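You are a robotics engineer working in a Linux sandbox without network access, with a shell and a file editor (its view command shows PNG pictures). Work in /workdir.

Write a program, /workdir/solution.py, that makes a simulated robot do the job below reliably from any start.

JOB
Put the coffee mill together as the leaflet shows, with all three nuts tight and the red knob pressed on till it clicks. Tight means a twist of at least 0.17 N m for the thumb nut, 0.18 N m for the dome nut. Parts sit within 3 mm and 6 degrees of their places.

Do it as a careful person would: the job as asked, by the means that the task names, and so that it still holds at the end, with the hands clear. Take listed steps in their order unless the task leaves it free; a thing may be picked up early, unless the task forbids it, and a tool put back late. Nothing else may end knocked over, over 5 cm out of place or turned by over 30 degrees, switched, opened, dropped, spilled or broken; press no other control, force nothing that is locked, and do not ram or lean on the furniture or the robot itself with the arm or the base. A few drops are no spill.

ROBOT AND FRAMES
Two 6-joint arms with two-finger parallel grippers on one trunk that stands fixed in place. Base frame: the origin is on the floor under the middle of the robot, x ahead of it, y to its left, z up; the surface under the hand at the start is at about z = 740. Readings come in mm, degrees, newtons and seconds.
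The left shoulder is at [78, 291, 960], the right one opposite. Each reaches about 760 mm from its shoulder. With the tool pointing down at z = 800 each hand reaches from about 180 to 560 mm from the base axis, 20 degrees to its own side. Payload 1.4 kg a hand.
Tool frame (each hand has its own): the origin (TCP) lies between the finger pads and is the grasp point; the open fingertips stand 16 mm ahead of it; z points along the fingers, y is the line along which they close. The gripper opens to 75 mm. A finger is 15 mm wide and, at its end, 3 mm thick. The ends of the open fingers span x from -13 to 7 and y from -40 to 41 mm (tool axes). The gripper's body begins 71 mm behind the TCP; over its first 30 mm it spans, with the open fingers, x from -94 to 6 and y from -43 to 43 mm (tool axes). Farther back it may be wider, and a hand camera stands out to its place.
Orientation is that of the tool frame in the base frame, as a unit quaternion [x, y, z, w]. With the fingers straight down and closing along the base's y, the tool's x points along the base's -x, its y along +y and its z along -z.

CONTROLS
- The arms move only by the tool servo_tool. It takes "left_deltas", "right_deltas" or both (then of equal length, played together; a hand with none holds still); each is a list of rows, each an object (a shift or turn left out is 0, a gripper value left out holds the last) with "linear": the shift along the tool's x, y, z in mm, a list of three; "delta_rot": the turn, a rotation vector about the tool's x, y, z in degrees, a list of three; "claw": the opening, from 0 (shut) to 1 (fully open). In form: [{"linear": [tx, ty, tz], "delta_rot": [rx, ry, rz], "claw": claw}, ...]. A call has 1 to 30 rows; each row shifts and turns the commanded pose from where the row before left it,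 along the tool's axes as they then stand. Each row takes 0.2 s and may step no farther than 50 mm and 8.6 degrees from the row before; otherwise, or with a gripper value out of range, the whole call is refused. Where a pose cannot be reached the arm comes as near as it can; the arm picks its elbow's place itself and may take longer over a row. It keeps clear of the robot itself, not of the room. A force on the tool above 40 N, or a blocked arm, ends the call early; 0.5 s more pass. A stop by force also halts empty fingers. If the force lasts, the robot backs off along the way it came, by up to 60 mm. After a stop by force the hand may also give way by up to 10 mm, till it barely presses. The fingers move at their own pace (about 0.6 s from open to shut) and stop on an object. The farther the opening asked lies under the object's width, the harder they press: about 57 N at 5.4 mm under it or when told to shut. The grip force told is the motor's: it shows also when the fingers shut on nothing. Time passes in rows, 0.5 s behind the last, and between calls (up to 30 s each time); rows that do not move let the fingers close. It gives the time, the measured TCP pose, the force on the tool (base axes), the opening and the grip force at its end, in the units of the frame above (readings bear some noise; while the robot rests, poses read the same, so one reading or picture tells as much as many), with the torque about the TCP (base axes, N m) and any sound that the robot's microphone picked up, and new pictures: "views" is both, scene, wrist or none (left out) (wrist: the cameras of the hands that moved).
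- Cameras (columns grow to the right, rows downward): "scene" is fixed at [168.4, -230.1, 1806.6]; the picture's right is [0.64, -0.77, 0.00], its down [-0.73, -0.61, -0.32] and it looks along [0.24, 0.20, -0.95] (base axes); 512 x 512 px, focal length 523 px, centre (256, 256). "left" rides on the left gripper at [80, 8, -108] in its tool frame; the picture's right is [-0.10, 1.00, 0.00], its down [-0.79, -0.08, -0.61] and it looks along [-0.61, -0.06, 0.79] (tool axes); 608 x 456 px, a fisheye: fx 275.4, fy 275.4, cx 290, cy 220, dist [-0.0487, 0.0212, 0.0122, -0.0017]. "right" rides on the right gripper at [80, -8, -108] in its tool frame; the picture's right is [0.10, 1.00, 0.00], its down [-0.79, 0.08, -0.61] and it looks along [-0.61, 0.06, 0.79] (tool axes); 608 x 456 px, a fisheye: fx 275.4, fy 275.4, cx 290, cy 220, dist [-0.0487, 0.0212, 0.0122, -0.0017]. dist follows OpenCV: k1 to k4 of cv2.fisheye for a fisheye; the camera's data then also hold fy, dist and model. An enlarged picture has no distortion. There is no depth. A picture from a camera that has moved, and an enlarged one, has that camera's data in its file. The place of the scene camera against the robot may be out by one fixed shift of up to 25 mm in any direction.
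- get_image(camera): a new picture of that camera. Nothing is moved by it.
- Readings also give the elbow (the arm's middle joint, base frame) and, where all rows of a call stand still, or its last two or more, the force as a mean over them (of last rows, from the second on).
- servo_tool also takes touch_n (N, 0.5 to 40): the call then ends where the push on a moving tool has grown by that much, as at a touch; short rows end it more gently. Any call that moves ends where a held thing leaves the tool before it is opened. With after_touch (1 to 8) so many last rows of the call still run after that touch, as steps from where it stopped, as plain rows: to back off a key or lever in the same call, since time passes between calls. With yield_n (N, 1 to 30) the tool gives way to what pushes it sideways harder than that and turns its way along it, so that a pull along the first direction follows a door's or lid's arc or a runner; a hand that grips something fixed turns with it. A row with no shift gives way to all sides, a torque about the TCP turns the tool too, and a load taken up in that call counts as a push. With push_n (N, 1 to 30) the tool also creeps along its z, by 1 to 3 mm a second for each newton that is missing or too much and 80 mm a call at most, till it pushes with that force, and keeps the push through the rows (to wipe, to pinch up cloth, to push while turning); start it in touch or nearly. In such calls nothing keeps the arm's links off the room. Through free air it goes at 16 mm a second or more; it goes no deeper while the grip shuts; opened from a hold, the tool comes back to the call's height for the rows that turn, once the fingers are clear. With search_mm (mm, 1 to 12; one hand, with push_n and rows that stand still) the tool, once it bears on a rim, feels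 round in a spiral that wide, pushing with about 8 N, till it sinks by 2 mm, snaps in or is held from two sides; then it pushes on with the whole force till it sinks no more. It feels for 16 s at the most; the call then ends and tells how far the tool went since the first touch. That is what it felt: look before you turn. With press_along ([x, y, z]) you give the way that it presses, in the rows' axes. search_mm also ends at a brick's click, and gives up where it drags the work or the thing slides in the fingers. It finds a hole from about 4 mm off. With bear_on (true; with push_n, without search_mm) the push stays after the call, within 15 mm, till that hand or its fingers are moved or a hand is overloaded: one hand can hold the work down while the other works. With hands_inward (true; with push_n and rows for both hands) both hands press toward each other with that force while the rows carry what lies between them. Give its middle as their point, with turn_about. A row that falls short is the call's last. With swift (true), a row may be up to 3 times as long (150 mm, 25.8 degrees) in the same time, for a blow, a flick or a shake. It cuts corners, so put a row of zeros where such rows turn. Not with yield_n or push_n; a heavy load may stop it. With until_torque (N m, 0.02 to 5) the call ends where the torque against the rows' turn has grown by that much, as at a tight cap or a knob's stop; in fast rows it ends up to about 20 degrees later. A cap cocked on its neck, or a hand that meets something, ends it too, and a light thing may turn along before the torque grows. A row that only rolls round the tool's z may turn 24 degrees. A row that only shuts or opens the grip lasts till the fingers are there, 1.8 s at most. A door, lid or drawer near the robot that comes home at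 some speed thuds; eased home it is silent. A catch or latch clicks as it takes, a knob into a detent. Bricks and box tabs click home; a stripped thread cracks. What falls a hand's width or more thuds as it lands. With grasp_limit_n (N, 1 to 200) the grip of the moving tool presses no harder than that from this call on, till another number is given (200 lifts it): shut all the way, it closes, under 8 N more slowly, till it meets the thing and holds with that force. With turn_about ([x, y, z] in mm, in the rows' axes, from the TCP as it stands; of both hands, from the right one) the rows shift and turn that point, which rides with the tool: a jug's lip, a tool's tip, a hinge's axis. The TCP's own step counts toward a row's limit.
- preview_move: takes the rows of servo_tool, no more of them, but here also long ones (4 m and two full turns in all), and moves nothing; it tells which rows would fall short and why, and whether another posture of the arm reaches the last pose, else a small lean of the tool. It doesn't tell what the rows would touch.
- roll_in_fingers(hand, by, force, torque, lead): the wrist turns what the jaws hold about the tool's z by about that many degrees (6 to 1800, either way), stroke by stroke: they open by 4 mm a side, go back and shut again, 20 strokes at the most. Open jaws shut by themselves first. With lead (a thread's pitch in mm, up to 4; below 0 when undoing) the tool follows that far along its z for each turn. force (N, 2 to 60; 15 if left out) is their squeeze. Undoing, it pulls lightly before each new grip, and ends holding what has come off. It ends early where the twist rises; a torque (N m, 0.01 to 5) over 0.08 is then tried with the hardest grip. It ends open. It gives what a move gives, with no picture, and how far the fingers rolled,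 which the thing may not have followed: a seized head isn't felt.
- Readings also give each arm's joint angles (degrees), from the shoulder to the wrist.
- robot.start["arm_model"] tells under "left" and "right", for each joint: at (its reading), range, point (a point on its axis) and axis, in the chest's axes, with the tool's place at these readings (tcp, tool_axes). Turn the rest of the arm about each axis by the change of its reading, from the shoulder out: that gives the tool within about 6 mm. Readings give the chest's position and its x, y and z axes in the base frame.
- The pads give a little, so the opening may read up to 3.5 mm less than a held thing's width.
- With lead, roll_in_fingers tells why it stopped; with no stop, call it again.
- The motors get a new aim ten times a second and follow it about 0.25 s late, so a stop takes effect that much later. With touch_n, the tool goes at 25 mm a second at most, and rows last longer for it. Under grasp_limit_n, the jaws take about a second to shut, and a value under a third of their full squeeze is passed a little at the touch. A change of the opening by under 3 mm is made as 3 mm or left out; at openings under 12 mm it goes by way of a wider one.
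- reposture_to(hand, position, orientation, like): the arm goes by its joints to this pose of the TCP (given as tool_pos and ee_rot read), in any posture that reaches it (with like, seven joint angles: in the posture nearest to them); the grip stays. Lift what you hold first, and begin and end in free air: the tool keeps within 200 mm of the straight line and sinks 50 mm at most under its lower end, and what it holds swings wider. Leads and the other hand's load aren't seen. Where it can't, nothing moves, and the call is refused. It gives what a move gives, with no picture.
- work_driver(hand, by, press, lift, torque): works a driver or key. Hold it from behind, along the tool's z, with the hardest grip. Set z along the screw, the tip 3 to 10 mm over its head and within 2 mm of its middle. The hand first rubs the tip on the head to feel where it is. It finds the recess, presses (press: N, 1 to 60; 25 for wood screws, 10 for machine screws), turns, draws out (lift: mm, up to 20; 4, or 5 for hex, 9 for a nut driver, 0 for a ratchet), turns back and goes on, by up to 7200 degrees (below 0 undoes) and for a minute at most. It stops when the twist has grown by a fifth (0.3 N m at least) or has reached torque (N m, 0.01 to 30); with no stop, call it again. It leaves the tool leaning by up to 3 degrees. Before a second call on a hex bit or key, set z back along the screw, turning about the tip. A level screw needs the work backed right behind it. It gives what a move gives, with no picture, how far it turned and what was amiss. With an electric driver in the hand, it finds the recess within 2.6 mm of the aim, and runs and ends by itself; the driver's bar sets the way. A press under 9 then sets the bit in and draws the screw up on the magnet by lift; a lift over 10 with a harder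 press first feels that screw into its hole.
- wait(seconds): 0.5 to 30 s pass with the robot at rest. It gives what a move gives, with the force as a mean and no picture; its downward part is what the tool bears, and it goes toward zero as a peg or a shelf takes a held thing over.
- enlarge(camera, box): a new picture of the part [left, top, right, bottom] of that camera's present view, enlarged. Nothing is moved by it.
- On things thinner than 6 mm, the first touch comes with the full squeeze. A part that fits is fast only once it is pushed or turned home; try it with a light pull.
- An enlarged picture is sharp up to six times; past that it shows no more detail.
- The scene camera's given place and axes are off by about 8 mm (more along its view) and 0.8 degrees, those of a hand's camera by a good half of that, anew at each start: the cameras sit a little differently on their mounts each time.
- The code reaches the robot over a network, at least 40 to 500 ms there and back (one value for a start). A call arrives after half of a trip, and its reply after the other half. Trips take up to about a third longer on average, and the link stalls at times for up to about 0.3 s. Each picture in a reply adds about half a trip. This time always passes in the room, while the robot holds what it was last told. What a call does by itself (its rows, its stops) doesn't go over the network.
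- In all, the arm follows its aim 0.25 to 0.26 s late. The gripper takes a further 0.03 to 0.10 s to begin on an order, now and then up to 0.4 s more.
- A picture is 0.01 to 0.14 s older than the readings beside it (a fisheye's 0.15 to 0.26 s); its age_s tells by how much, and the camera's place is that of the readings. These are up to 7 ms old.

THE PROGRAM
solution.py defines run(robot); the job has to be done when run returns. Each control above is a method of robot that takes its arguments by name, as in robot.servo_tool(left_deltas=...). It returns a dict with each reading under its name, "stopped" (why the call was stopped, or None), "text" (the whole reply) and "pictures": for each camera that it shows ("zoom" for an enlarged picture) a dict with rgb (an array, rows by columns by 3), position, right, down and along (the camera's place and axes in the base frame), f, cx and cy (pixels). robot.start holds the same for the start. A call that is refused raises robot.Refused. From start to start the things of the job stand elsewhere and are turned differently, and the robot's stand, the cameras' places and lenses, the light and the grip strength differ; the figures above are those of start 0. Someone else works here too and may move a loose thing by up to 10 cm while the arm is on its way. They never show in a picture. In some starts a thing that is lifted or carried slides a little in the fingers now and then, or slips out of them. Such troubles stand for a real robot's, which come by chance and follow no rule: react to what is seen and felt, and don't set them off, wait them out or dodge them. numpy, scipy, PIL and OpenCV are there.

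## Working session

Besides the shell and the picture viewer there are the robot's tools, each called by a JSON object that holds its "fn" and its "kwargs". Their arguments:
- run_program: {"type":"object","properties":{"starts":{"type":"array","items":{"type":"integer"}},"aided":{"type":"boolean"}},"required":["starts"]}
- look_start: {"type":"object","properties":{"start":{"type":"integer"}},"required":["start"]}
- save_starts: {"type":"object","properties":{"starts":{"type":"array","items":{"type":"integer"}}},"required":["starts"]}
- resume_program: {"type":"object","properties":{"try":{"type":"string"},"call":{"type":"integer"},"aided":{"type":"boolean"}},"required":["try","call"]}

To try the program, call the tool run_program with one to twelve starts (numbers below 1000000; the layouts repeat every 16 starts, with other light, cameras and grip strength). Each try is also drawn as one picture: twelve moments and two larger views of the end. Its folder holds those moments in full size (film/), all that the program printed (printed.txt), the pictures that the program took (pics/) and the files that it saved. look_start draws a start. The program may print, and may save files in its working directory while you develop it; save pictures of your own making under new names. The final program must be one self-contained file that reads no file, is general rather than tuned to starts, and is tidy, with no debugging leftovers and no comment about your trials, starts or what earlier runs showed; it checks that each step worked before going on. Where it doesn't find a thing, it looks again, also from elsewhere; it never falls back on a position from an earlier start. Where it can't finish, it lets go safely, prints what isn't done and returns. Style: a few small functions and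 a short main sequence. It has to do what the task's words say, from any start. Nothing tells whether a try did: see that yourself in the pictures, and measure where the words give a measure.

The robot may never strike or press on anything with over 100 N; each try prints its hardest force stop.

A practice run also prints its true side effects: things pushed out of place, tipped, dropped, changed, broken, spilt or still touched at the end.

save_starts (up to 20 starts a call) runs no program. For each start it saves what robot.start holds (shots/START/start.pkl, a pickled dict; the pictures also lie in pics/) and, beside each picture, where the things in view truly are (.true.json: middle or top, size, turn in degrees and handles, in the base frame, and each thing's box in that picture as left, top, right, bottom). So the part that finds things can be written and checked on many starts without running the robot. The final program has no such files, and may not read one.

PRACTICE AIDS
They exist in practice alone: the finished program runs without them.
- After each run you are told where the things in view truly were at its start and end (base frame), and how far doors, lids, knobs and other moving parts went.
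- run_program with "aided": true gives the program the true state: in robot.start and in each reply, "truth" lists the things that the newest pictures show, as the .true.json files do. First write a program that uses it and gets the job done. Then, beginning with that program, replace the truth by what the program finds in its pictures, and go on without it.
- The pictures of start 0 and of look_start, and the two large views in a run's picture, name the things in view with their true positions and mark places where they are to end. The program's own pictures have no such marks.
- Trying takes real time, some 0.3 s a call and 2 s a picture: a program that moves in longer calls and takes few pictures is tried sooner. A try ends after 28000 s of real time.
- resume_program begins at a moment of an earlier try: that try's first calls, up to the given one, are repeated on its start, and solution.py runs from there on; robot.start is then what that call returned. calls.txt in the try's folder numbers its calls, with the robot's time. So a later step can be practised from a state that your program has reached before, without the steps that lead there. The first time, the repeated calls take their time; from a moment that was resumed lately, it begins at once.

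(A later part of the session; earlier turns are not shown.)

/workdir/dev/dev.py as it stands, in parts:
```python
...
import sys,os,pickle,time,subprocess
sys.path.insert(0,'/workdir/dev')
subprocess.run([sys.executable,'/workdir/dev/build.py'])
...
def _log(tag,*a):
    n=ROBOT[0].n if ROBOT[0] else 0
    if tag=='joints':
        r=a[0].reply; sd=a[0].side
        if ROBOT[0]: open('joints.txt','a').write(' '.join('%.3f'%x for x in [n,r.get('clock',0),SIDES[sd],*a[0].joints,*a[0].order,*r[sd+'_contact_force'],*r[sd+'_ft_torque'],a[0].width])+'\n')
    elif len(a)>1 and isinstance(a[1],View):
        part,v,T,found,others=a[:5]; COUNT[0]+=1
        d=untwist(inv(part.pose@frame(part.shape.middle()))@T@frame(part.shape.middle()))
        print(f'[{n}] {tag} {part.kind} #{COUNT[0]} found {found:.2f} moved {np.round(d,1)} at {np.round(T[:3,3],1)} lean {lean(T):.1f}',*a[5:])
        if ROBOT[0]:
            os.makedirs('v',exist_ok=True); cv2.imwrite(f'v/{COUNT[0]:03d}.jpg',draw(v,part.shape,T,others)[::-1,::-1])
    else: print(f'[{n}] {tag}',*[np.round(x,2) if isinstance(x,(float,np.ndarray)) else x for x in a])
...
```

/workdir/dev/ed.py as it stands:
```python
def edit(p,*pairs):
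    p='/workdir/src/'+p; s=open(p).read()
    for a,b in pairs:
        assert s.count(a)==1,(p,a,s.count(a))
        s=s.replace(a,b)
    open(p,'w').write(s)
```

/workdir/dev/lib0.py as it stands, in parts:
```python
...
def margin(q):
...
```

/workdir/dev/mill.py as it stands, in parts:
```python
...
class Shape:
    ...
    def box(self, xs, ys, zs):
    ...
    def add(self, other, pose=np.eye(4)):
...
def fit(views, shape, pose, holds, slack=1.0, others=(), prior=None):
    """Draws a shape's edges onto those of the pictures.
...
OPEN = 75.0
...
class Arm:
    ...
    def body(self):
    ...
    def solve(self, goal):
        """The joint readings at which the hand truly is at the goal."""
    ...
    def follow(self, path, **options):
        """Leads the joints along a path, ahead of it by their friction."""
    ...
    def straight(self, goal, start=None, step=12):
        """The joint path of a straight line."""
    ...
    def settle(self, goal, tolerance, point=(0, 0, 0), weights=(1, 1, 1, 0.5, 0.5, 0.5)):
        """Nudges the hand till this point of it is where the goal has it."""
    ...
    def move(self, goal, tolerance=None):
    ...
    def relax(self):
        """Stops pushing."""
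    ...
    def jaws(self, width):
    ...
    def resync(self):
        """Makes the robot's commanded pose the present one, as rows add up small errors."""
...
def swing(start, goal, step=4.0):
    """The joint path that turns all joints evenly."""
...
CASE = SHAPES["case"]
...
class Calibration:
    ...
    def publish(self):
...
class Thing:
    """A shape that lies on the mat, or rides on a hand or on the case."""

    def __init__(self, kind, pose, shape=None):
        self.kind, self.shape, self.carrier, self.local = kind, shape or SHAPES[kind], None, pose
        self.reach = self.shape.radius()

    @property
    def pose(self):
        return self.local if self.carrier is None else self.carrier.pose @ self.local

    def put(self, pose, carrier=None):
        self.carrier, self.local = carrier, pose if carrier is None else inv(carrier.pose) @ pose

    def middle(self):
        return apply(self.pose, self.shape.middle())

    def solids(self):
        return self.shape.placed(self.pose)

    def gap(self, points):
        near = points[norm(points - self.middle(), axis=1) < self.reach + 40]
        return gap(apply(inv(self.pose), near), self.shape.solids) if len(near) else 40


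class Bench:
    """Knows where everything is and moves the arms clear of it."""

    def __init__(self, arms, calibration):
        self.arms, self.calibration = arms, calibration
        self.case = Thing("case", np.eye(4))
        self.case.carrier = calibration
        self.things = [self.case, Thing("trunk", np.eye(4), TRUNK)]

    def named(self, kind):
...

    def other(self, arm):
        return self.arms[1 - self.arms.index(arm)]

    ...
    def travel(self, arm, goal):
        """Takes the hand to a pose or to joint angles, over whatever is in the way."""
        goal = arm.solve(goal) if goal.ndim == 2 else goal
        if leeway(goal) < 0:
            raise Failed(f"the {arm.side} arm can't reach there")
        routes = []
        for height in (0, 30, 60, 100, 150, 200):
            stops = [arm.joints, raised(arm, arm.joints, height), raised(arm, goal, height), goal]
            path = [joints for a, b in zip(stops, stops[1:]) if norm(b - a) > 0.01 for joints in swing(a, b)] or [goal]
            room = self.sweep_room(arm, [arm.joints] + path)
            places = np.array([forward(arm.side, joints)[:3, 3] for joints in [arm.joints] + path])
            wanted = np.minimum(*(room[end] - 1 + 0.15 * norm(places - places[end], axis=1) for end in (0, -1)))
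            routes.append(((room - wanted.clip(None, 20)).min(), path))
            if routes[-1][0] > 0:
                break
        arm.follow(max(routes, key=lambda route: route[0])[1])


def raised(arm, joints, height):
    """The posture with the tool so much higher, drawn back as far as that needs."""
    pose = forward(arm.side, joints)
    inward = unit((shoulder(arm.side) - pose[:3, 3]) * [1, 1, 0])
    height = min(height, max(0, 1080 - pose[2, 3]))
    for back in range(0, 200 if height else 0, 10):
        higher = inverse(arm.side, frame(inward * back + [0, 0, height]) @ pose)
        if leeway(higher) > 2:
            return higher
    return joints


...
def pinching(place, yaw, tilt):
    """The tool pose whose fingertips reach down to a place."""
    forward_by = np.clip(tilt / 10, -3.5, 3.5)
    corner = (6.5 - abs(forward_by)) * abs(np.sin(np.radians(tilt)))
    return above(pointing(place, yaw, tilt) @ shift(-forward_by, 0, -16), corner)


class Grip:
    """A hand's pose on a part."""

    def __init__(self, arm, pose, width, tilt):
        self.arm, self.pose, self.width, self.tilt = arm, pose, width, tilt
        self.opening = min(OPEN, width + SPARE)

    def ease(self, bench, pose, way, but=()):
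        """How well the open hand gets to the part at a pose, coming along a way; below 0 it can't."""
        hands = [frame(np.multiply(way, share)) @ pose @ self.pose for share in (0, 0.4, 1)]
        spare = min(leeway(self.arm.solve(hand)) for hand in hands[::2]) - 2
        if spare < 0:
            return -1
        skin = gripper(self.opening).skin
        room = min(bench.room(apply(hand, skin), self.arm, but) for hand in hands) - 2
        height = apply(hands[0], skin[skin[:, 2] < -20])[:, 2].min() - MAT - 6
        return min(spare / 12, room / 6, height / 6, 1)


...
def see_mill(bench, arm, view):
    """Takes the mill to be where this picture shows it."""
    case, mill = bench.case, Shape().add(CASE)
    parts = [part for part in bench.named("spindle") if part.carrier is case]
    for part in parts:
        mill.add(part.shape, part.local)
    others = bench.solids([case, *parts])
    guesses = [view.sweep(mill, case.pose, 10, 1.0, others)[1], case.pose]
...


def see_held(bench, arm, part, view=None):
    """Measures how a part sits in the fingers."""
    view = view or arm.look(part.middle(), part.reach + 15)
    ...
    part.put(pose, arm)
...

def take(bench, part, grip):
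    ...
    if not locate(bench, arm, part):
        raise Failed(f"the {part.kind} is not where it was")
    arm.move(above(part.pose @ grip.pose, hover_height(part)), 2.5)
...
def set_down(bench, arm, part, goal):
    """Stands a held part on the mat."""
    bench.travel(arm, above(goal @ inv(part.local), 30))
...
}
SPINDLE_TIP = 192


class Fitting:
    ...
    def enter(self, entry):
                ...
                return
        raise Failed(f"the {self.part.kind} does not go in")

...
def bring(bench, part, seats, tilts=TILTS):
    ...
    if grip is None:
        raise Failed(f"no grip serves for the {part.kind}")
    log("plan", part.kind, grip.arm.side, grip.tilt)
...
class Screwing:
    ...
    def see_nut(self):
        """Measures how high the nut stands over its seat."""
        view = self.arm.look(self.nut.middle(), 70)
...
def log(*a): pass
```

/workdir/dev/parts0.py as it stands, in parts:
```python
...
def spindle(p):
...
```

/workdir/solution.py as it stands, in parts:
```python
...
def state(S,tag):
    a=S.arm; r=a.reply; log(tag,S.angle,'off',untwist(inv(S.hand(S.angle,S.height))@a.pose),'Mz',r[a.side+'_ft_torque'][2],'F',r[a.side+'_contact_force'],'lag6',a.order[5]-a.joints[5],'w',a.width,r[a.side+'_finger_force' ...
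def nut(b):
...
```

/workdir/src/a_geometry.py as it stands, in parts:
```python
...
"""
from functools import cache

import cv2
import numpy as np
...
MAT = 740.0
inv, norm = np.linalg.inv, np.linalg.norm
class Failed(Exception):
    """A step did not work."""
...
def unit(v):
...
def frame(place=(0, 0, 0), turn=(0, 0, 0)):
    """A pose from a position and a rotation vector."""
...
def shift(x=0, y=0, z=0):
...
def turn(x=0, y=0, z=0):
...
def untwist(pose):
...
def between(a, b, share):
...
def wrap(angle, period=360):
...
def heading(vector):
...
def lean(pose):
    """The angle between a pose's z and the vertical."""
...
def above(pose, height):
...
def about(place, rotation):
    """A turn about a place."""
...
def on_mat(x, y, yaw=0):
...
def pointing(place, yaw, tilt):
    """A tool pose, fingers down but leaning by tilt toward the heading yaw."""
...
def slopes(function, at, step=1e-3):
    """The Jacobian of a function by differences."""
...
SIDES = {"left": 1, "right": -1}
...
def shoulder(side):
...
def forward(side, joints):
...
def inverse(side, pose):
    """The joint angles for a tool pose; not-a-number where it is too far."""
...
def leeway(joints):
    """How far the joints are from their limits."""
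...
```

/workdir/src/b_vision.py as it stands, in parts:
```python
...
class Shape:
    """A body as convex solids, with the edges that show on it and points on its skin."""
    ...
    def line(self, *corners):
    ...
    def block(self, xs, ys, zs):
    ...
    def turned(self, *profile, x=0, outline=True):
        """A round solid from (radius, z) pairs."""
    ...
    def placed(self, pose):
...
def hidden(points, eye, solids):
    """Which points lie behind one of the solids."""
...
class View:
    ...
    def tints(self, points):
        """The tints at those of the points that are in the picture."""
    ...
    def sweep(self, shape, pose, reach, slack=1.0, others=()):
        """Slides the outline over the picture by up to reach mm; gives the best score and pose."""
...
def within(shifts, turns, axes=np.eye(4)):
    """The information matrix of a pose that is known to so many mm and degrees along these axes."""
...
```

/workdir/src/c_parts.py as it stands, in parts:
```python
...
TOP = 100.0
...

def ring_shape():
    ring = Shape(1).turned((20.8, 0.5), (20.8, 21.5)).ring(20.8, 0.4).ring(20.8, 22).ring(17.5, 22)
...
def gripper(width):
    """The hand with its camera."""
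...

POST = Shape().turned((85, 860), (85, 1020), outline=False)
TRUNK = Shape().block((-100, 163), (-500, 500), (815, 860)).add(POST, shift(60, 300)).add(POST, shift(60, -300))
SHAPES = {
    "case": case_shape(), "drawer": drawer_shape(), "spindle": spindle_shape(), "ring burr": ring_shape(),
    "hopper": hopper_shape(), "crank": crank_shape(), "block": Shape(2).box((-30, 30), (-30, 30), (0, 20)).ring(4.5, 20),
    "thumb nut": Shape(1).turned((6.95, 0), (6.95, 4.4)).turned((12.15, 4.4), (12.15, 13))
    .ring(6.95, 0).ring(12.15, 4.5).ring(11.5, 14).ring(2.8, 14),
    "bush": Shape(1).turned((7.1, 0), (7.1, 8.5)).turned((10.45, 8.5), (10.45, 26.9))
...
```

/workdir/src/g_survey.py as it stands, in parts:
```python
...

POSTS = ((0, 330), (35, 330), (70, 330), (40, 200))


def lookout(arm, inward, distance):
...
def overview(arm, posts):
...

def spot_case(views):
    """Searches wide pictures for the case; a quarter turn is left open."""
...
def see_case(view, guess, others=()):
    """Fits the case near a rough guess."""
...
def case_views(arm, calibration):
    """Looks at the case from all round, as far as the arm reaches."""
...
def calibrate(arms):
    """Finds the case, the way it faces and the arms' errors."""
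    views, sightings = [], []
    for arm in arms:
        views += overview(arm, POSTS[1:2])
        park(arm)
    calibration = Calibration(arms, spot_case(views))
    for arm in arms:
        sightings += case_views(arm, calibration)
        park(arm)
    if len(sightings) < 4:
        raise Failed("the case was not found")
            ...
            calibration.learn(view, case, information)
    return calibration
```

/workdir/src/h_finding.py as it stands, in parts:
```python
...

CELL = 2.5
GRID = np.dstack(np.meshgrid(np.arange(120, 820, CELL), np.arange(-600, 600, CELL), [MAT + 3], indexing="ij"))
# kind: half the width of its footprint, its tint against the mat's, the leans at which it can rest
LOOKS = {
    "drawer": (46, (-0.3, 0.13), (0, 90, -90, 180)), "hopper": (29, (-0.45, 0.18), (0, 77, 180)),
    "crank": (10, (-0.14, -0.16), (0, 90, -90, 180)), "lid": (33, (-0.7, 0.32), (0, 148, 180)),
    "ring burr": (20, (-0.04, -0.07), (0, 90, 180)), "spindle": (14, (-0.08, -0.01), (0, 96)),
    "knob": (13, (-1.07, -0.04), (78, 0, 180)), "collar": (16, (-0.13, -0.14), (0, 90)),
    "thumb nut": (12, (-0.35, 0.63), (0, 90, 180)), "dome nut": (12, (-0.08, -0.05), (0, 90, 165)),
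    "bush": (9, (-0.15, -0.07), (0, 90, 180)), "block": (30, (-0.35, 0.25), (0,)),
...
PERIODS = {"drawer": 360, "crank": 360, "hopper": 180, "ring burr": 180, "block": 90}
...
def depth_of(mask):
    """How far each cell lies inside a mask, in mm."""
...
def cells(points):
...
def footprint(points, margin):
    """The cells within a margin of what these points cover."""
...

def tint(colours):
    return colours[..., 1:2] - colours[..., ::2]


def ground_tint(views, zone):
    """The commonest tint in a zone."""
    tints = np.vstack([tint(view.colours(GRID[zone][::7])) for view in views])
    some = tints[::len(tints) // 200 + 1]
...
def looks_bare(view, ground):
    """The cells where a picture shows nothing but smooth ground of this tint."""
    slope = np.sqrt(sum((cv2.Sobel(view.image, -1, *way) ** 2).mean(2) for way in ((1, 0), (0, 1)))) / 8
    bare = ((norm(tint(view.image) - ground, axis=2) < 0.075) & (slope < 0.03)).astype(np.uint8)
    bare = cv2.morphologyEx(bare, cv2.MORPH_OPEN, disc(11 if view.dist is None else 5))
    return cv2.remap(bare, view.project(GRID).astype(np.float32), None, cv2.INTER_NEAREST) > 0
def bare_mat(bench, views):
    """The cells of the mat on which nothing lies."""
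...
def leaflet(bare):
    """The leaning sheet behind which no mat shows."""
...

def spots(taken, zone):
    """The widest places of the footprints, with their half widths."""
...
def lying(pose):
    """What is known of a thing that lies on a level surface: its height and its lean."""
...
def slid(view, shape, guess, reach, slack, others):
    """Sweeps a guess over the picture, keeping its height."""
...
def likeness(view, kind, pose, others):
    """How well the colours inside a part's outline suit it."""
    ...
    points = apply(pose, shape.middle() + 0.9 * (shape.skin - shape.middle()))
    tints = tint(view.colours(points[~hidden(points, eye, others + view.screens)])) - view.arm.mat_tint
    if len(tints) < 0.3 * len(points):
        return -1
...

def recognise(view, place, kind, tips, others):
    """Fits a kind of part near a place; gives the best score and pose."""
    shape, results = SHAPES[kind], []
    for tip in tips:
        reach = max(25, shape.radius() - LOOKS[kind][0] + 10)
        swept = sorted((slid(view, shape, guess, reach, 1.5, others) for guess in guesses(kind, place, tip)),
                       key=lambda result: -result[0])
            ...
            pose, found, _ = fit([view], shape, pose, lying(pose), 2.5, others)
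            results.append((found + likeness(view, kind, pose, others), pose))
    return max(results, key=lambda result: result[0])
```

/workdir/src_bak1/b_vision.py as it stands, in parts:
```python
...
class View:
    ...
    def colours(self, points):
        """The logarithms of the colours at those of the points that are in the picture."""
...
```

```bash
cd /workdir/src; cat > f_world.py <<'E'
# ---------------------------------------------------------------- the things, and moving among them

class Thing:
    """A shape that lies on the mat, or rides on a hand or on the case."""

    def __init__(self, kind, pose, shape=None):
        self.kind, self.shape, self.carrier, self.local = kind, shape or SHAPES[kind], None, pose
        self.reach, self.centre, self.fitted = self.shape.radius(), self.shape.middle(), False

    @property
    def pose(self):
        return self.local if self.carrier is None else self.carrier.pose @ self.local

    def put(self, pose, carrier=None):
        self.carrier, self.local = carrier, pose if carrier is None else inv(carrier.pose) @ pose

    def middle(self):
        return apply(self.pose, self.centre)

    def skin(self):
        return apply(self.pose, self.shape.skin)

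    def solids(self):
        return self.shape.placed(self.pose)

    def gap(self, points):
        """Roughly the least distance of the points from it, up to 40 mm."""
        points = apply(inv(self.pose), points)
        near = points[(abs(points - self.centre) < self.shape.skin.max(0) - self.centre + 40).all(1)]
        return min(gap(near, self.shape.solids), 40) if len(near) else 40


def bearing(arm, place):
    return heading(place[:2] - shoulder(arm.side)[:2])


def lookout(arm, inward=-20, distance=240):
    """A high posture, turned toward the middle by so many degrees; by default out of the way."""
    yaw = -SIDES[arm.side] * inward
    place = apply(frame(shoulder(arm.side), (0, 0, yaw)), (distance, 0, 80))
    return inverse(arm.side, pointing(place, yaw, 10))


def raised(arm, joints, height):
    """The posture with the tool so much higher, drawn back as far as that needs."""
    pose = forward(arm.side, joints)
    inward = unit((shoulder(arm.side) - pose[:3, 3]) * [1, 1, 0])
    height = min(height, max(0, 1080 - pose[2, 3]))
    for back in range(0, 200 if height else 0, 10):
        higher = inverse(arm.side, frame(inward * back + [0, 0, height]) @ pose)
        if leeway(higher) > 2:
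            return higher
    return joints


class Bench:
    """Knows where everything is and moves the arms clear of it."""

    def __init__(self, arms, case):
        self.arms, self.case, self.trunk = arms, Thing("case", case), Thing("trunk", np.eye(4), TRUNK)
        self.things, self.bounds = [self.case, self.trunk], None

    def named(self, kind):
        return [thing for thing in self.things if thing.kind == kind]

    def loose(self):
        return [thing for thing in self.things if thing.kind in KIT and thing.carrier is None]

    def carried(self, carrier):
        return [thing for thing in self.things if thing.carrier is carrier]

    def other(self, arm):
        return self.arms[1 - self.arms.index(arm)]

    def solids(self, but=()):
        return [planes for thing in self.things if thing not in but for planes in thing.solids()]

    def room(self, points, but=()):
        """The least distance of the points from the things and from a hand that holds the work."""
        things = self.things + [arm.body() for arm in self.arms if arm.busy]
        return min(thing.gap(points) for thing in things if thing not in but)

    def route(self, arm, goal):
        """A joint path over whatever is in the way."""
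        load, routes = self.carried(arm), []
        skin = np.vstack([arm.body().shape.skin] + [apply(thing.local, thing.shape.skin) for thing in load])
        for height in (0, 30, 60, 100, 150, 200):
            stops = [arm.joints, raised(arm, arm.joints, height), raised(arm, goal, height), goal]
            path = [joints for a, b in zip(stops, stops[1:]) if norm(b - a) > 0.01 for joints in swing(a, b)] or [goal]
            hands = np.array([arm.hand(joints) for joints in [arm.joints] + path])
            room = np.array([min(self.room(points, load), points[:, 2].min() - MAT)
                             for points in (apply(hand, skin) for hand in hands)])
            wanted = np.minimum(*(room[end] - 1 + 0.15 * norm(hands[:, :3, 3] - hands[end, :3, 3], axis=1) for end in (0, -1)))
            routes.append(((room - wanted.clip(None, 20)).min(), path))
            if routes[-1][0] > 0:
                break
        log("route", arm.side, len(routes), max(route[0] for route in routes))
        return max(routes, key=lambda route: route[0])[1]

    def park(self, arm):
        if abs(arm.joints - lookout(arm)).max() > 6:
            arm.follow(self.route(arm, lookout(arm)))

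    def travel(self, arm, goal, **options):
        """Takes a hand to a pose or to joint angles, with the other one out of the way."""
        goal = arm.solve(goal) if goal.ndim == 2 else goal
        if leeway(goal) < 0:
            raise Failed(f"the {arm.side} arm can't reach there")
        if not self.other(arm).busy:
            self.park(self.other(arm))
        arm.follow(self.route(arm, goal), **options)

    def watch(self, place, radius, but=()):
        """Takes a camera to where it sees a place, and gives its picture."""
        points = place + np.array([(0, 0, 25), (25, 0, 5), (-25, 0, 5), (0, 25, 5), (0, -25, 5), (0, 0, 60)])
        options, solids = [], self.solids(but)
        for arm, aside, tilt in product(self.arms, (0, -40, 40), (0, 15, 30, 45)):
            pose = pointing(place, bearing(arm, place) + aside, tilt) @ shift(z=-160 / np.cos(np.radians(tilt)))
            if leeway(inverse(arm.side, pose)) > 0 and leeway(arm.solve(pose)) > 3:
                seen = 1 - hidden(points, apply(pose, arm.mount[:3, 3]), solids).mean()
                room = self.room(apply(pose, gripper(OPEN).skin))
                options.append((seen - tilt / 200 - abs(aside) / 400 - norm(arm.pose[:3, 3] - place) / 2000
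                                - max(0, 25 - room), arm, pose))
        if not options:
            raise Failed("no camera gets there")
        _, arm, pose = max(options, key=lambda option: option[0])
        self.travel(arm, pose)
        return arm.look(place + (0, 0, 20), radius)
E
python - <<'E'
import sys; sys.path.insert(0,'/workdir/dev')
from ed import edit
edit('a_geometry.py',('from functools import cache\n','from functools import cache\nfrom itertools import product\n'))
s=open('/workdir/src/g_survey.py').read()
s=s[s.index('def spot_case'):]
s='''# ---------------------------------------------------------------- finding the case

'''+s
s=s.replace('''    views, sightings = [], []
    for arm in arms:
        views += overview(arm, POSTS[1:2])
        park(arm)
''','''    views, sightings = [], []
    for arm in arms:
        arm.follow(swing(arm.joints, lookout(arm)))
    for arm in arms:
        arm.follow(swing(arm.joints, lookout(arm, 35, 330)))
        views.append(arm.look())
        arm.follow(swing(arm.joints, lookout(arm)))
''').replace('''        sightings += case_views(arm, calibration)
        park(arm)
''','''        sightings += case_views(arm, calibration)
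        arm.follow(swing(arm.joints, lookout(arm)))
''').replace('''    return calibration
''','''    return calibration.pose
''').replace('"""Finds the case, the way it faces and the arms\' errors."""','"""Finds the arms\' errors; gives the case\'s pose."""')
open('/workdir/src/g_survey.py','w').write(s)
edit('c_parts.py',('POST = Shape()','''KIT = ("drawer", "spindle", "ring burr", "hopper", "thumb nut", "thumb nut", "bush", "lid", "collar", "crank", "dome nut", "knob")
SLAB_EDGE = Shape(5).line((163, -220, 857), (163, 220, 857))
POST = Shape()'''))
edit('h_finding.py',
('''def tint(colours):
    return colours[..., 1:2] - colours[..., ::2]


''',''),
('tint(view.colours(GRID[zone][::7]))','view.tints(GRID[zone][::7])'),
('''    slope = np.sqrt(sum((cv2.Sobel(view.image, -1, *way) ** 2).mean(2) for way in ((1, 0), (0, 1)))) / 8
    bare = ((norm(tint(view.image) - ground, axis=2) < 0.075) & (slope < 0.03)).astype(np.uint8)
''','''    slope = np.hypot(*(cv2.Sobel(view.vivid.mean(2), -1, *way) for way in ((1, 0), (0, 1))))
    bare = ((norm(tint(view.vivid) - ground, axis=2) < 0.075) & (slope < 0.19)).astype(np.uint8)
'''),
('''    tints = tint(view.colours(points[~hidden(points, eye, others + view.screens)])) - view.arm.mat_tint
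''','''    tints = view.tints(points[~hidden(points, eye, others + view.screens)]) - view.arm.mat_tint
'''),
('''def spots(taken, zone):''','''def note_surroundings(bench, views, bare):
    """Notes the mat's bounds, the leaflet, the trunk's edge and that things may lie beside the mat."""
    rows, columns = (np.flatnonzero(bare.sum(axis) > 25)[[0, -1]] for axis in (1, 0))
    bench.bounds = GRID[rows, columns, :2]
    kerb = Shape().block((100, 800), (-150, 150), (0, 50))
    bench.things += [leaflet(bare), Thing("kerb", on_mat(0, bench.bounds[1, 1] + 165), kerb)]
    bench.trunk.put(max((fit(views, SLAB_EDGE, shift(x), within((9, 0.1, 0.1), 0.01), 4) for x in range(-30, 31, 10)),
                        key=lambda result: result[1])[0])
    log("surroundings", bench.bounds.ravel(), bench.things[-2].pose[:2, 3], bench.trunk.pose[0, 3])


def spots(taken, zone):'''),
('''def recognise(view, place, kind, tips, others):
    """Fits a kind of part near a place; gives the best score and pose."""
    shape, results = SHAPES[kind], []
    for tip in tips:
        reach = max(25, shape.radius() - LOOKS[kind][0] + 10)
''','''def recognise(view, place, kind, tips, reach, others):
    """Fits a kind of part near a place; gives the best score and the thing."""
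    shape, results = SHAPES[kind], []
    reach = max(reach, shape.radius() - LOOKS[kind][0] + 10)
    for tip in tips:
'''),
('''            results.append((found + likeness(view, kind, pose, others), pose))
    return max(results, key=lambda result: result[0])
''','''            results.append((found + likeness(view, kind, pose, others), Thing(kind, pose)))
    return max(results, key=lambda result: result[0])


def missing(bench):
    return {kind for kind in LOOKS if len(bench.named(kind)) < max(1, KIT.count(kind))}


def inspect(bench, places, reach, tipped):
    """Looks closely at places and notes the missing things that lie there."""
    def accept(sightings, least):
        for score, thing in sorted(sightings, key=lambda sighting: -sighting[0]):
            if score > least and thing.kind in missing(bench) and bench.room(thing.skin(), bench.named("kerb")) > -4:
                bench.things.append(thing)
                log("found", thing.kind, score, thing.middle(), lean(thing.pose))

    sightings = []
    for place in places:
        if missing(bench) - {"block"} or "block" in missing(bench) and not tipped:
            if bench.room(place[None] + (0, 0, 2), bench.named("kerb")) > 6:
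                view, others = bench.watch(place, 70 + reach), bench.solids(bench.named("kerb"))
                sightings += [recognise(view, place, kind, LOOKS[kind][2][:3 * tipped + 1], reach, others)
                              for kind in missing(bench)]
                log("inspected", sightings[-1][1], view, sightings[-1][1].pose, sightings[-1][0], others, place)
                accept(sightings, 0.72)
    accept(sightings, 0.55)


def hiding_places(bench, unknown, near):
    """Where a part may be that shows no footprint of its own, the nearest places first."""
    inside = (abs(GRID[..., :2] - bench.bounds.mean(0)) < np.ptp(bench.bounds, axis=0) / 2 + (0, 150)).all(2)
    share = cv2.blur((unknown & inside).astype(np.float32), (21, 21))[::20, ::20]
    places = [*(GRID[::20, ::20][share > 0.1] - (0, 0, 3)), *apply(bench.case.pose, list(product((-45, 45), (-45, 45), [TOP])))]
    return sorted(places, key=lambda place: norm(place[:2] - near[:2]) + 2 * abs(place[1] - place[1].clip(*bench.bounds[:, 1])))


def survey(bench, near=None):
    """Looks over the whole mat, and finds the parts that are not known or not where they were."""
    views = []
    for arm, post in product(bench.arms, POSTS):
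        bench.travel(arm, lookout(arm, *post))
        views.append(arm.look())
    bare = bare_mat(bench, views)
    if bench.bounds is None:
        note_surroundings(bench, views, bare)
    for part in bench.loose():
        if bare[footprint(part.skin(), 0)].mean() > 0.6:
            bench.things.remove(part)

    def unknown():
        return ~bare & ~footprint(np.vstack([thing.skin() for thing in bench.things if thing.kind in SHAPES]), 5)

    on_the_mat = (abs(GRID[..., :2] - bench.bounds.mean(0)) < np.ptp(bench.bounds, axis=0) / 2 - 5).all(2)
    places = [place for place, _ in spots(unknown(), on_the_mat)]
    inspect(bench, sorted(places, key=lambda place: place[1] > bench.case.pose[1, 3]), 25, near is not None)
    inspect(bench, hiding_places(bench, unknown(), bench.case.middle() if near is None else near)[:30], 40, True)
'''),
('''CELL = 2.5
''','''POSTS = ((0, 330), (35, 330), (70, 330), (40, 200))
CELL = 2.5
'''))
E
cat > i_handling.py <<'E'
# ---------------------------------------------------------------- taking hold and letting go

ROUND, ALONG, ACROSS = range(0, 360, 15), (0, 180), (90, 270)
# kind: where it is pinched, how far the fingertips go past that, its width there, the hand's headings on it
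GRIPS = {
    "case": [((0, y, 96), 4, 45, ALONG) for y in (-44.3, 44.3)] + [((x, 0, 96), 4, 45, ACROSS) for x in (-44.3, 44.3)],
    "drawer": [((x, -3.8, 38), 8, 8, ALONG) for x in (-20, 20)],
    "spindle": [((0, 0, 66), 8, 10, ROUND)], "ring burr": [((0, 0, 18), 3.5, 42, ROUND)],
    "hopper": [((0, 0, 40), 7, 66, ROUND)], "thumb nut": [((0, 0, 8.7), 4.7, 24, ROUND)],
    "bush": [((0, 0, 19), 6, 21, ROUND)], "lid": [((0, 0, 9.5), 4, 30, ROUND)],
    "collar": [((0, 0, 4.5), 3, 34, ROUND)], "crank": [((0, 0, 6), 4, 22, ROUND)],
    "dome nut": [((0, 0, 5), 3.5, 26, ROUND)], "knob": [((0, 0, 27), 9, 28, ROUND)],
}
WEIGHTS = {"case": 8.5, "drawer": 1.0, "hopper": 0.7, "spindle": 0.5, "crank": 0.4}
TILTS = (0, 8, 16, 24, 32, 40, 48, -8, -16)
TIPPING_TILTS = (-36, -30, -24, 42, 48, 54)
SPARE = 14


class Lost(Failed):
    """A part is not where it should be."""

    def __init__(self, part, why):
        super().__init__(f"the {part.kind} {why}")
        self.part = part


def pinching(place, yaw, tilt):
    """The tool pose whose fingertips reach down to a place."""
    forward_by = np.clip(tilt / 10, -3.5, 3.5)
    corner = (6.5 - abs(forward_by)) * abs(np.sin(np.radians(tilt)))
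    return above(pointing(place, yaw, tilt) @ shift(-forward_by, 0, -16), corner)


def upright(pose):
    return lean(pose) < 20


def slant(hand):
    """How far the fingers are from pointing down."""
    return 180 - lean(hand)


def hover(part):
    return np.array([0, 0, 70 if part.kind == "spindle" else 40])


class Grip:
    """A hand's pose on a part."""

    def __init__(self, arm, pose, width):
        self.arm, self.pose, self.width = arm, pose, width
        self.opening = min(OPEN, width + SPARE)

    def ease(self, bench, pose, way, but):
        """How well the open hand gets to the part at a pose, coming along a way; below 0 it can't."""
        hands = [frame(way * share) @ pose @ self.pose for share in (0, 0.4, 1)]
        if any(leeway(inverse(self.arm.side, above(hand, -15))) < -10 for hand in hands[::2]):
            return -1
        skin = gripper(self.opening).skin
        height = apply(hands[0], skin)[:, 2] - MAT - np.where(skin[:, 2] < -20, 6, -4)
        if height.min() < 0:
            return -1
        spare = min(leeway(self.arm.solve(hand)) for hand in hands[::2]) - 2
        if spare < 0:
            return -1
        room = min(bench.room(apply(hand, skin), but) for hand in hands) - 2
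        return min(spare / 12, room / 6, height.min() / 4, 1) - 0.005 * slant(hands[0]) * (room > 0.02 * slant(hands[0]))


def grips(bench, part, pose, tilts=TILTS):
    """The grips that a part's own shape leaves free when it lies at a pose."""
    floor = apply(pose, part.shape.skin)[:, 2].min() + 1.5
    for site, depth, width, yaws in GRIPS[part.kind]:
        place = apply(pose, site) - (0, 0, depth)
        place[2] = max(place[2], floor)
        along, yaws = (pose[:3, 0], yaws) if abs(pose[2, 2]) > 0.7 else (pose[:3, 2], ALONG)
        skin = gripper(min(OPEN, width + SPARE)).skin
        for yaw, tilt in product(yaws, tilts):
            hand = inv(pose) @ pinching(place, heading(along) + yaw, tilt)
            if part.kind == "case" or gap(apply(hand, skin[skin[:, 2] > -60]), part.shape.solids) > 1:
                yield from (Grip(arm, hand, width) for arm in bench.arms)


def rated(bench, part, pose, candidates):
    """The grips that serve at a pose, the easiest first."""
    pairs = [(grip.ease(bench, pose, hover(part), [part, *bench.carried(part)]), grip) for grip in candidates]
    return sorted((pair for pair in pairs if pair[0] > 0), key=lambda pair: -pair[0])


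def choose(bench, part, pairs, goals, way):
    """The best of the rated grips that also serves at one of the goals, and that goal."""
    best, plan = 0, None
    for ease, grip in pairs:
        for goal in sorted(goals, key=lambda goal: abs(wrap(heading((goal @ grip.pose)[:3, 1]) - 90
                                                            - bearing(grip.arm, goal[:3, 3])))):
            if ease > best + 0.03:
                both = min(ease, grip.ease(bench, goal, way, [part, *bench.carried(part)]))
                if both > best + 0.03 * (plan is not None):
                    best, plan = both, (grip, goal)
    return plan


def free_places(bench, part, toward):
    """Places on the mat with room for a part, those handy for the arms and near a point first."""
    things = [thing for thing in bench.things if thing is not part and thing.kind in SHAPES]
    taken = footprint(np.vstack([thing.skin() for thing in things]), 0) | bench.reserved
    inside = (abs(GRID[..., :2] - bench.bounds.mean(0)) < np.ptp(bench.bounds, axis=0) / 2).all(2)
    room = depth_of(~taken & inside & (GRID[..., 0] > bench.trunk.pose[0, 3] + 170)) - LOOKS[part.kind][0]
    reach = np.minimum(*(norm(GRID[..., :2] - shoulder(side)[:2], axis=2) for side in SIDES))
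    cost = (0.2 * norm(GRID[..., :2] - toward[:2], axis=2) + 2 * (45 - room).clip(0) + 1.5 * (reach - 400).clip(0)
            + 1.5 * (270 - reach).clip(0) + (250 - GRID[..., 0]).clip(0) + 999 * (room < 12))
    for _ in range(16):
        place = GRID.reshape(-1, 3)[cost.argmin()] - (0, 0, 3)
        cost[norm(GRID - place, axis=2) < 35] = np.inf
        yield place


def placings(bench, part, stance, place):
    """The poses with this stance over a place in which a part touches nothing."""
    stance = frame(-apply(stance, part.centre)) @ stance
    stance = shift(z=-apply(stance, part.shape.skin)[:, 2].min()) @ stance
    poses = [frame(place, (0, 0, yaw)) @ stance for yaw in range(0, 360, 20)]
    clouds = (apply(pose, part.shape.skin) for pose in poses)
    return [pose for pose, points in zip(poses, clouds)
            if bench.room(points, [part]) > 12 and not bench.reserved[cells(points)].any()]


def level(pose):
    """The pose with its small lean taken out."""
    return frame(pose[:3, 3], (0, 0, heading(pose[:3, 0]))) if upright(pose) else pose


def shifting(bench, part, toward, suits=lambda pose: True):
    """A plan to set a part down elsewhere, as it lies, at a pose that suits."""
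    pairs = rated(bench, part, part.pose, grips(bench, part, part.pose))
    for place in free_places(bench, part, toward) if pairs else ():
        goals = placings(bench, part, level(part.pose), place)
        for _ in range(len(goals) if part.kind in PERIODS or not upright(part.pose) else 1):
            plan = choose(bench, part, pairs, goals, hover(part))
            if plan is None or suits(plan[1]):
                break
            goals, plan = [goal for goal in goals if goal is not plan[1]], None
        if plan:
            return plan


def righting(bench, part, pose):
    """A plan to tip a part from a pose toward upright: from upside down onto its side, from there onto its foot."""
    wanted = 0 if lean(pose) < 135 else 90
    pairs = rated(bench, part, pose, grips(bench, part, pose, TIPPING_TILTS))
    for place, (ease, grip) in product(list(free_places(bench, part, pose[:3, 3]))[:5], pairs[:8]):
        tipped = (frame(turn=(pose @ grip.pose)[:3, 1] * way * (lean(pose) - wanted)) @ pose for way in (1, -1))
        for stance in (stance for stance in tipped if abs(lean(stance) - wanted) < 15):
            plan = choose(bench, part, [(ease, grip)], placings(bench, part, level(stance), place), hover(part))
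            if plan:
                return plan


def refit(view, thing, holds, reach, others):
    """Fits a thing near where it should be; gives the share of its edges that were found."""
    guesses = [view.sweep(thing.shape, thing.pose, reach, 0.8, others)[1], thing.pose]
    pose, found, _ = max((fit([view], thing.shape, guess, holds, 1.2, others) for guess in guesses),
                         key=lambda result: result[1])
    log("refit", thing, view, pose, found, others)
    thing.put(pose, thing.carrier)
    return found


def see_mill(bench, view):
    """Takes the mill to be where this picture shows it."""
    parts = [part for part in bench.named("spindle") if part.fitted]
    mill = Thing("mill", bench.case.pose, Shape().add(CASE))
    for part in parts:
        mill.shape.add(part.shape, part.local)
    if refit(view, mill, within(4, (0.7, 0.7, 3)), 10, bench.solids([bench.case, *parts])) < 0.45:
        raise Lost(bench.case, "is not where it was")
    bench.case.put(mill.pose)


def see_held(bench, view, part):
    """Measures how a part sits in the fingers."""
    return refit(view, part, within(2, (1.5, 1.5, 3)), 8, bench.solids([part]))


def locate(bench, arm, part, reach):
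    """Looks at a part before the fingers and notes where it lies."""
    view, others = arm.look(part.middle(), part.reach + reach + 8), bench.solids([part, *bench.named("kerb")])
    if part is bench.case:
        return see_mill(bench, view)
    guesses = [slid(view, part.shape, part.pose, reach, 0.8, others)[1], part.pose]
    pose, found, _ = max((fit([view], part.shape, guess, lying(guess), 1.2, others) for guess in guesses),
                         key=lambda result: result[1])
    log("locate", part, view, pose, found, others)
    if found + likeness(view, part.kind, pose, others) < 0.5:
        raise Lost(part, "is not where it was")
    part.put(pose)


def take(bench, part, grip):
    """Takes hold of a part."""
    arm = grip.arm

    def hand(height):
        pose = part.pose @ grip.pose
        return above(pose, height)

    bench.travel(arm, hand(hover(part)[2]), width=grip.opening)
    arm.resync()
    locate(bench, arm, part, 12)
    arm.move(hand(hover(part)[2]), 2.5)
    arm.move(hand(3))
    locate(bench, arm, part, 5)
    arm.settle(hand(0), 1.2)
    arm.jaws(0)
    log("shut", part.kind, arm.width, untwist(inv(hand(0)) @ arm.pose))
    if not grip.width - 6 < arm.width < grip.width + 3:
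        arm.jaws(grip.opening)
        raise Lost(part, "was missed by the fingers")
    part.put(part.pose, arm)
    arm.load = (apply(part.local, part.centre), WEIGHTS.get(part.kind, 0))


def lift(bench, arm, part, height):
    arm.move(above(arm.pose, height))
    see_held(bench, arm.look(part.middle(), part.reach + 15), part)


def let_go(arm, part, way, carrier=None):
    pose, arm.load = part.pose, (np.zeros(3), 0)
    arm.relax()
    arm.jaws(min(OPEN, arm.width + SPARE))
    part.put(pose, carrier)
    arm.move(frame(way) @ arm.pose)


def set_down(bench, arm, part, goal):
    """Stands a held part on the mat."""
    bench.travel(arm, above(goal @ inv(part.local), 25))
    see_held(bench, arm.look(part.middle(), part.reach + 15), part)
    arm.move(above(goal @ inv(part.local), 4))
    arm.settle(above(goal @ inv(part.local), 4), 1.5, part.local[:3, 3], (0.3, 0.3, 0.7, 1, 1, 0.1))
    arm.move(above(goal @ inv(part.local), -2))
    let_go(arm, part, hover(part))
    part.put(goal)
    locate(bench, arm, part, 12)


def carry(bench, part, plan):
    """Picks a part up and sets it down as planned."""
    if plan is None:
        raise Failed(f"no grip serves for the {part.kind}")
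    grip, goal = plan
    log("carry", part.kind, grip.arm.side, slant(part.pose @ grip.pose), slant(goal @ grip.pose), goal[:3, 3], lean(goal))
    take(bench, part, grip)
    lift(bench, grip.arm, part, 20)
    set_down(bench, grip.arm, part, goal)


def fetch(bench, part, goals, way, steepest):
    """Picks a part up by a grip that serves at one of the goals, shifting or righting it first if need be."""
    def direct(pose):
        tilts = TILTS if upright(pose) else TIPPING_TILTS
        usable = (grip for grip in grips(bench, part, pose, tilts) if slant(grip.pose) < steepest)
        return choose(bench, part, rated(bench, part, pose, usable), goals, way)

    def onward(pose):
        return direct(pose) or not upright(pose) and righting(bench, part, pose)

    for _ in range(6):
        plan = direct(part.pose)
        if plan:
            log("fetch", part.kind, plan[0].arm.side, slant(part.pose @ plan[0].pose))
            take(bench, part, plan[0])
            lift(bench, plan[0].arm, part, 20)
            return plan[1]
        carry(bench, part, onward(part.pose) or shifting(bench, part, goals[0][:3, 3], onward))
    raise Failed(f"the {part.kind} can't be got hold of the right way")
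E
cat > j_fitting.py <<'E'
# ---------------------------------------------------------------- fitting the parts

# kind: what it is fitted to, its seat's height on that, the heights over the seat at which it meets something,
# how much its turn matters
SEATS = {
    "drawer": ("case", 13.8, [105.6], 0.8), "spindle": ("case", 79, [11], 0), "ring burr": ("case", 90, [10], 0.4),
    "hopper": ("case", 100, [60, 12], 1), "thumb nut": ("case", 102.5, [9.5], 0),
    "bush": ("spindle", 54.5, [58.5], 0), "lid": ("spindle", 68, [14], 0), "collar": ("spindle", 82, [31], 0),
    "crank": ("spindle", 93, [20], 0.25), "dome nut": ("spindle", 104.6, [8.4], 0), "knob": ("crank", 8.2, [17.4], 0),
}
SPINDLE_TIP = 192


class Fitting:
    """Brings a part to its seat, by pictures that show them both."""

    def __init__(self, bench, part, yaws, place=(0, 0), steepest=50):
        """Fetches the part and holds it before one of the seats at this place."""
        base, level, self.entries, keyed = SEATS[part.kind]
        self.bench, self.part, self.base = bench, part, bench.named(base)[0]
        self.axis, self.nose, self.weights = np.eye(4), np.zeros(3), (1, 1, 0.3, 0.25, 0.25, 0.02 + keyed)
        goals = [self.base.pose @ frame((*place, level), (0, 0, yaw)) for yaw in yaws]
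        clear = 12 + self.entries[0]
        if part.kind == "drawer":
            self.axis, self.nose, self.weights = turn(x=90), np.array([0, 105.6, 0]), (1, 1, 1, 0.6, 0.6, keyed)
            goals = [goal @ shift(y=-DRAWER_LEFT_OUT) for goal in goals]
        elif part.kind != "spindle" and not any(place):
            clear = 12 + SPINDLE_TIP + MAT - goals[0][2, 3]
        way = (goals[0] @ self.axis)[:3, 2] * (clear - DRAWER_LEFT_OUT * (part.kind == "drawer"))
        goal = inv(self.base.pose) @ fetch(bench, part, goals, way, steepest)
        self.seat, self.arm = frame((*place, level), (0, 0, heading(goal[:3, 0]))), part.carrier
        bench.travel(self.arm, self.hand(clear))
        self.look()
        self.arm.settle(self.hand(clear), 2)

    def hand(self, height, x=0, y=0, yaw=0):
        """The hand's pose that has the part so far from its seat."""
        offset = self.axis @ frame((x, y, height), (0, 0, yaw)) @ inv(self.axis)
        return self.base.pose @ self.seat @ offset @ inv(self.part.local)

    def miss(self):
        return untwist(inv(self.base.pose @ self.seat @ self.axis) @ self.part.pose @ self.axis)

    def look(self):
        view = self.arm.look(apply(self.part.pose, self.nose * 0.6), 80 + 0.4 * norm(self.nose))
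        see_mill(self.bench, view)
        if self.base is not self.bench.case:
            see_base(self.bench, view, self.base)
        if see_held(self.bench, view, self.part) < 0.35:
            raise Lost(self.part, "is not in the fingers as it was")
        log("miss", self.miss())

    def aim(self, height, tolerance):
        for _ in range(3):
            self.arm.settle(self.hand(height), tolerance, apply(self.part.local, self.nose), self.weights)
            self.look()
            if norm(self.arm.way(self.hand(height), apply(self.part.local, self.nose), self.weights)) < 1.5 * tolerance:
                break

    def lower(self, height, enough):
        """Goes in toward a height, and feels round if the part catches; tells whether it got far enough."""
        self.arm.move(self.hand(height))
        for radius in (0.8, 1.6, 2.4):
            log("lower", height, self.miss())
            if self.miss()[2] < enough:
                return True
            self.arm.follow([self.arm.solve(self.hand(height, radius * np.cos(a), radius * np.sin(a)))
                             for a in np.radians(range(0, 405, 45))] + [self.arm.solve(self.hand(height))])
        log("lower", height, self.miss())
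        return self.miss()[2] < enough

    def enter(self, entry, depth=7):
        for _ in range(3):
            self.arm.move(self.hand(entry + 4))
            self.aim(entry + 3, 0.6)
            if self.lower(entry - depth, entry - depth / 2):
                return
        raise Failed(f"the {self.part.kind} does not go in")

    def slide(self, height):
        """Slides the part on till it is so far from its seat, or stops."""
        while self.miss()[2] > height + 16 and self.lower(self.miss()[2] - 14, self.miss()[2] - 10):
            pass
        self.lower(height - 2, height + 2.5)

    def leave(self):
        """Lets go, draws the fingers clear and looks how far the part is from its seat."""
        tips = apply(self.arm.pose, (0, 0, 16))[2] - MAT
        over_spindle = norm(self.arm.pose[:2, 3] - self.bench.case.pose[:2, 3]) < 40
        let_go(self.arm, self.part, (0, 0, max(25, (SPINDLE_TIP + 12 - tips) * over_spindle)), self.bench.case)
        return self.check()

    def check(self):
        view = self.arm.look(self.part.middle(), 85)
        see_mill(self.bench, view)
        seat, others = self.base.pose @ self.seat, self.bench.solids([self.part])
        pose, found, _ = max((fit([view], self.part.shape, guess, within((1, 1, 2), 3), 1.5, others)
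                              for guess in (self.part.pose, seat)), key=lambda result: result[1])
        log("mounted", self.part, view, pose, found, others, untwist(inv(seat) @ pose))
        self.part.put(pose, self.bench.case)
        return self.miss()


def see_base(bench, view, base):
    """Measures how the spindle leans and is turned, or where the crank points."""
    pivot = frame(-base.centre + ((0, 0, 10) if base.kind == "spindle" else (0, 0, 0)))
    about_pivot = slopes(lambda x: untwist(inv(pivot) @ twist(x) @ pivot), np.zeros(6))
    holds = about_pivot.T @ within(0.3, (0.6, 0.6, 8)) @ about_pivot
    others = bench.solids([base])
    pose, found, _ = fit([view], base.shape, base.pose, holds, 1.0, others)
    log("base", base, view, pose, found, others)
    if found > 0.4:
        base.put(pose, bench.case)


def see_square(bench, spindle):
    """Finds how the spindle's square end is turned."""
    view = bench.watch(apply(spindle.pose, (0, 0, 80)), 45, bench.carried(bench.case))
    see_mill(bench, view)
    see_base(bench, view, spindle)
    others, scores = bench.solids([spindle]) + spindle.solids(), []
    for yaw in range(0, 90, 3):
        pose, found, _ = fit([view], SQUARE, spindle.pose @ turn(z=yaw), within(0.3, (0.1, 0.1, 1)), 0.3, others)
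        scores.append((found, yaw))
    log("square", np.array(scores)[:, 0])
    spindle.put(spindle.pose @ turn(z=max(scores)[1]), bench.case)
    log("square", spindle, view, spindle.pose, max(scores)[0], others)


def mount(bench, part, yaws=ROUND):
    """Slides a part down to its seat."""
    fitting = Fitting(bench, part, yaws)
    for entry in fitting.entries:
        fitting.enter(entry)
    fitting.slide(0)
    miss = fitting.leave()
    if norm(miss[:2]) > 3 or miss[2] > 3.5 or norm(miss[3:5]) > 6:
        raise Lost(part, "is not on its seat")
    part.fitted = True


def mount_crank(bench, crank):
    see_square(bench, bench.named("spindle")[0])
    mount(bench, crank, range(0, 360, 90))
E
cat > k_screwing.py <<'E'
# ---------------------------------------------------------------- screwing

PITCHES = {"thumb nut": 0.8, "dome nut": 1.0}
TIGHT = 0.22


class Screwing:
    """Turns a nut, which the fingers hold over its thread, stroke by stroke."""

    def __init__(self, fitting):
        self.fitting, self.bench, self.arm, self.nut = fitting, fitting.bench, fitting.arm, fitting.part
        self.grip, self.height, self.angle = inv(self.nut.local), fitting.miss()[2], 0
        self.width = GRIPS[self.nut.kind][0][2]
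        self.find_ends()

    def hand(self, angle, height):
        return self.fitting.base.pose @ self.fitting.seat @ frame((0, 0, height), (0, 0, angle)) @ self.grip

    def find_ends(self):
        """How far the hand can turn either way."""
        skin, self.ends = gripper(self.width + SPARE).skin, []
        for way in (10, -10):
            angle = self.angle
            while abs(angle) < 200:
                hand = self.hand(angle + way, 0)
                if leeway(self.arm.solve(hand)) < 6 or self.bench.room(apply(hand, skin[skin[:, 2] < 5]), [self.nut]) < 7:
                    break
                angle += way
            self.ends.append(angle)
        log("ends", self.ends)

    def turn_to(self, angle, height, pace=15, **options):
        angles = np.linspace(self.angle, angle, int(abs(angle - self.angle) / pace) + 2)[1:]
        self.angle = angle
        self.arm.follow([self.arm.solve(self.hand(a, height)) for a in angles], swift=pace > 8, **options)

    def back_to(self, angle):
        self.turn_to(angle, self.height, 20, width=self.width + 12)
        self.nut.carrier is self.arm and self.nut.put(self.hand(0, self.height) @ inv(self.grip), self.bench.case)

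    def twist(self):
        return self.arm.reply[self.arm.side + "_ft_torque"][2]

    def see_nut(self):
        """Measures how high the nut stands over its seat."""
        view = self.arm.look(self.nut.middle(), 75)
        see_mill(self.bench, view)
        seat, others = self.fitting.base.pose @ self.fitting.seat, self.bench.solids([self.nut])
        pose, found, _ = max((fit([view], self.nut.shape, above(seat, height), within((0.3, 0.3, 3), 0.3), 1, others)
                              for height in np.arange(0, self.height + 3, 1.5)), key=lambda result: result[1])
        log("nut", self.nut, view, pose, found, others, untwist(inv(seat) @ pose))
        if found < 0.45:
            raise Lost(self.nut, "is not on its thread")
        self.height = max(0, (inv(seat) @ pose)[2, 3])
        self.nut.put(pose, self.bench.case)

    def start(self):
        """Presses the nut on and turns it till the thread has it."""
        entry = self.fitting.entries[0]
        for _ in range(3):
            self.turn_to(self.ends[0], entry + 4)
            self.fitting.seat, self.ends, self.angle = self.fitting.seat @ turn(z=self.angle), np.subtract(self.ends, self.angle), 0
            self.fitting.aim(entry + 3, 0.6)
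            self.grip = inv(self.nut.local)
            self.arm.move(self.hand(0, entry - 7))
            log("pressed", self.fitting.miss())
            self.turn_to(self.ends[1], entry - 8, 7)
            self.height = self.fitting.miss()[2]
            log("started", self.fitting.miss())
            if self.height < entry - 2.5:
                return
            self.arm.move(self.hand(self.angle, entry + 4))
        raise Failed(f"the {self.nut.kind} does not take")

    def run_down(self):
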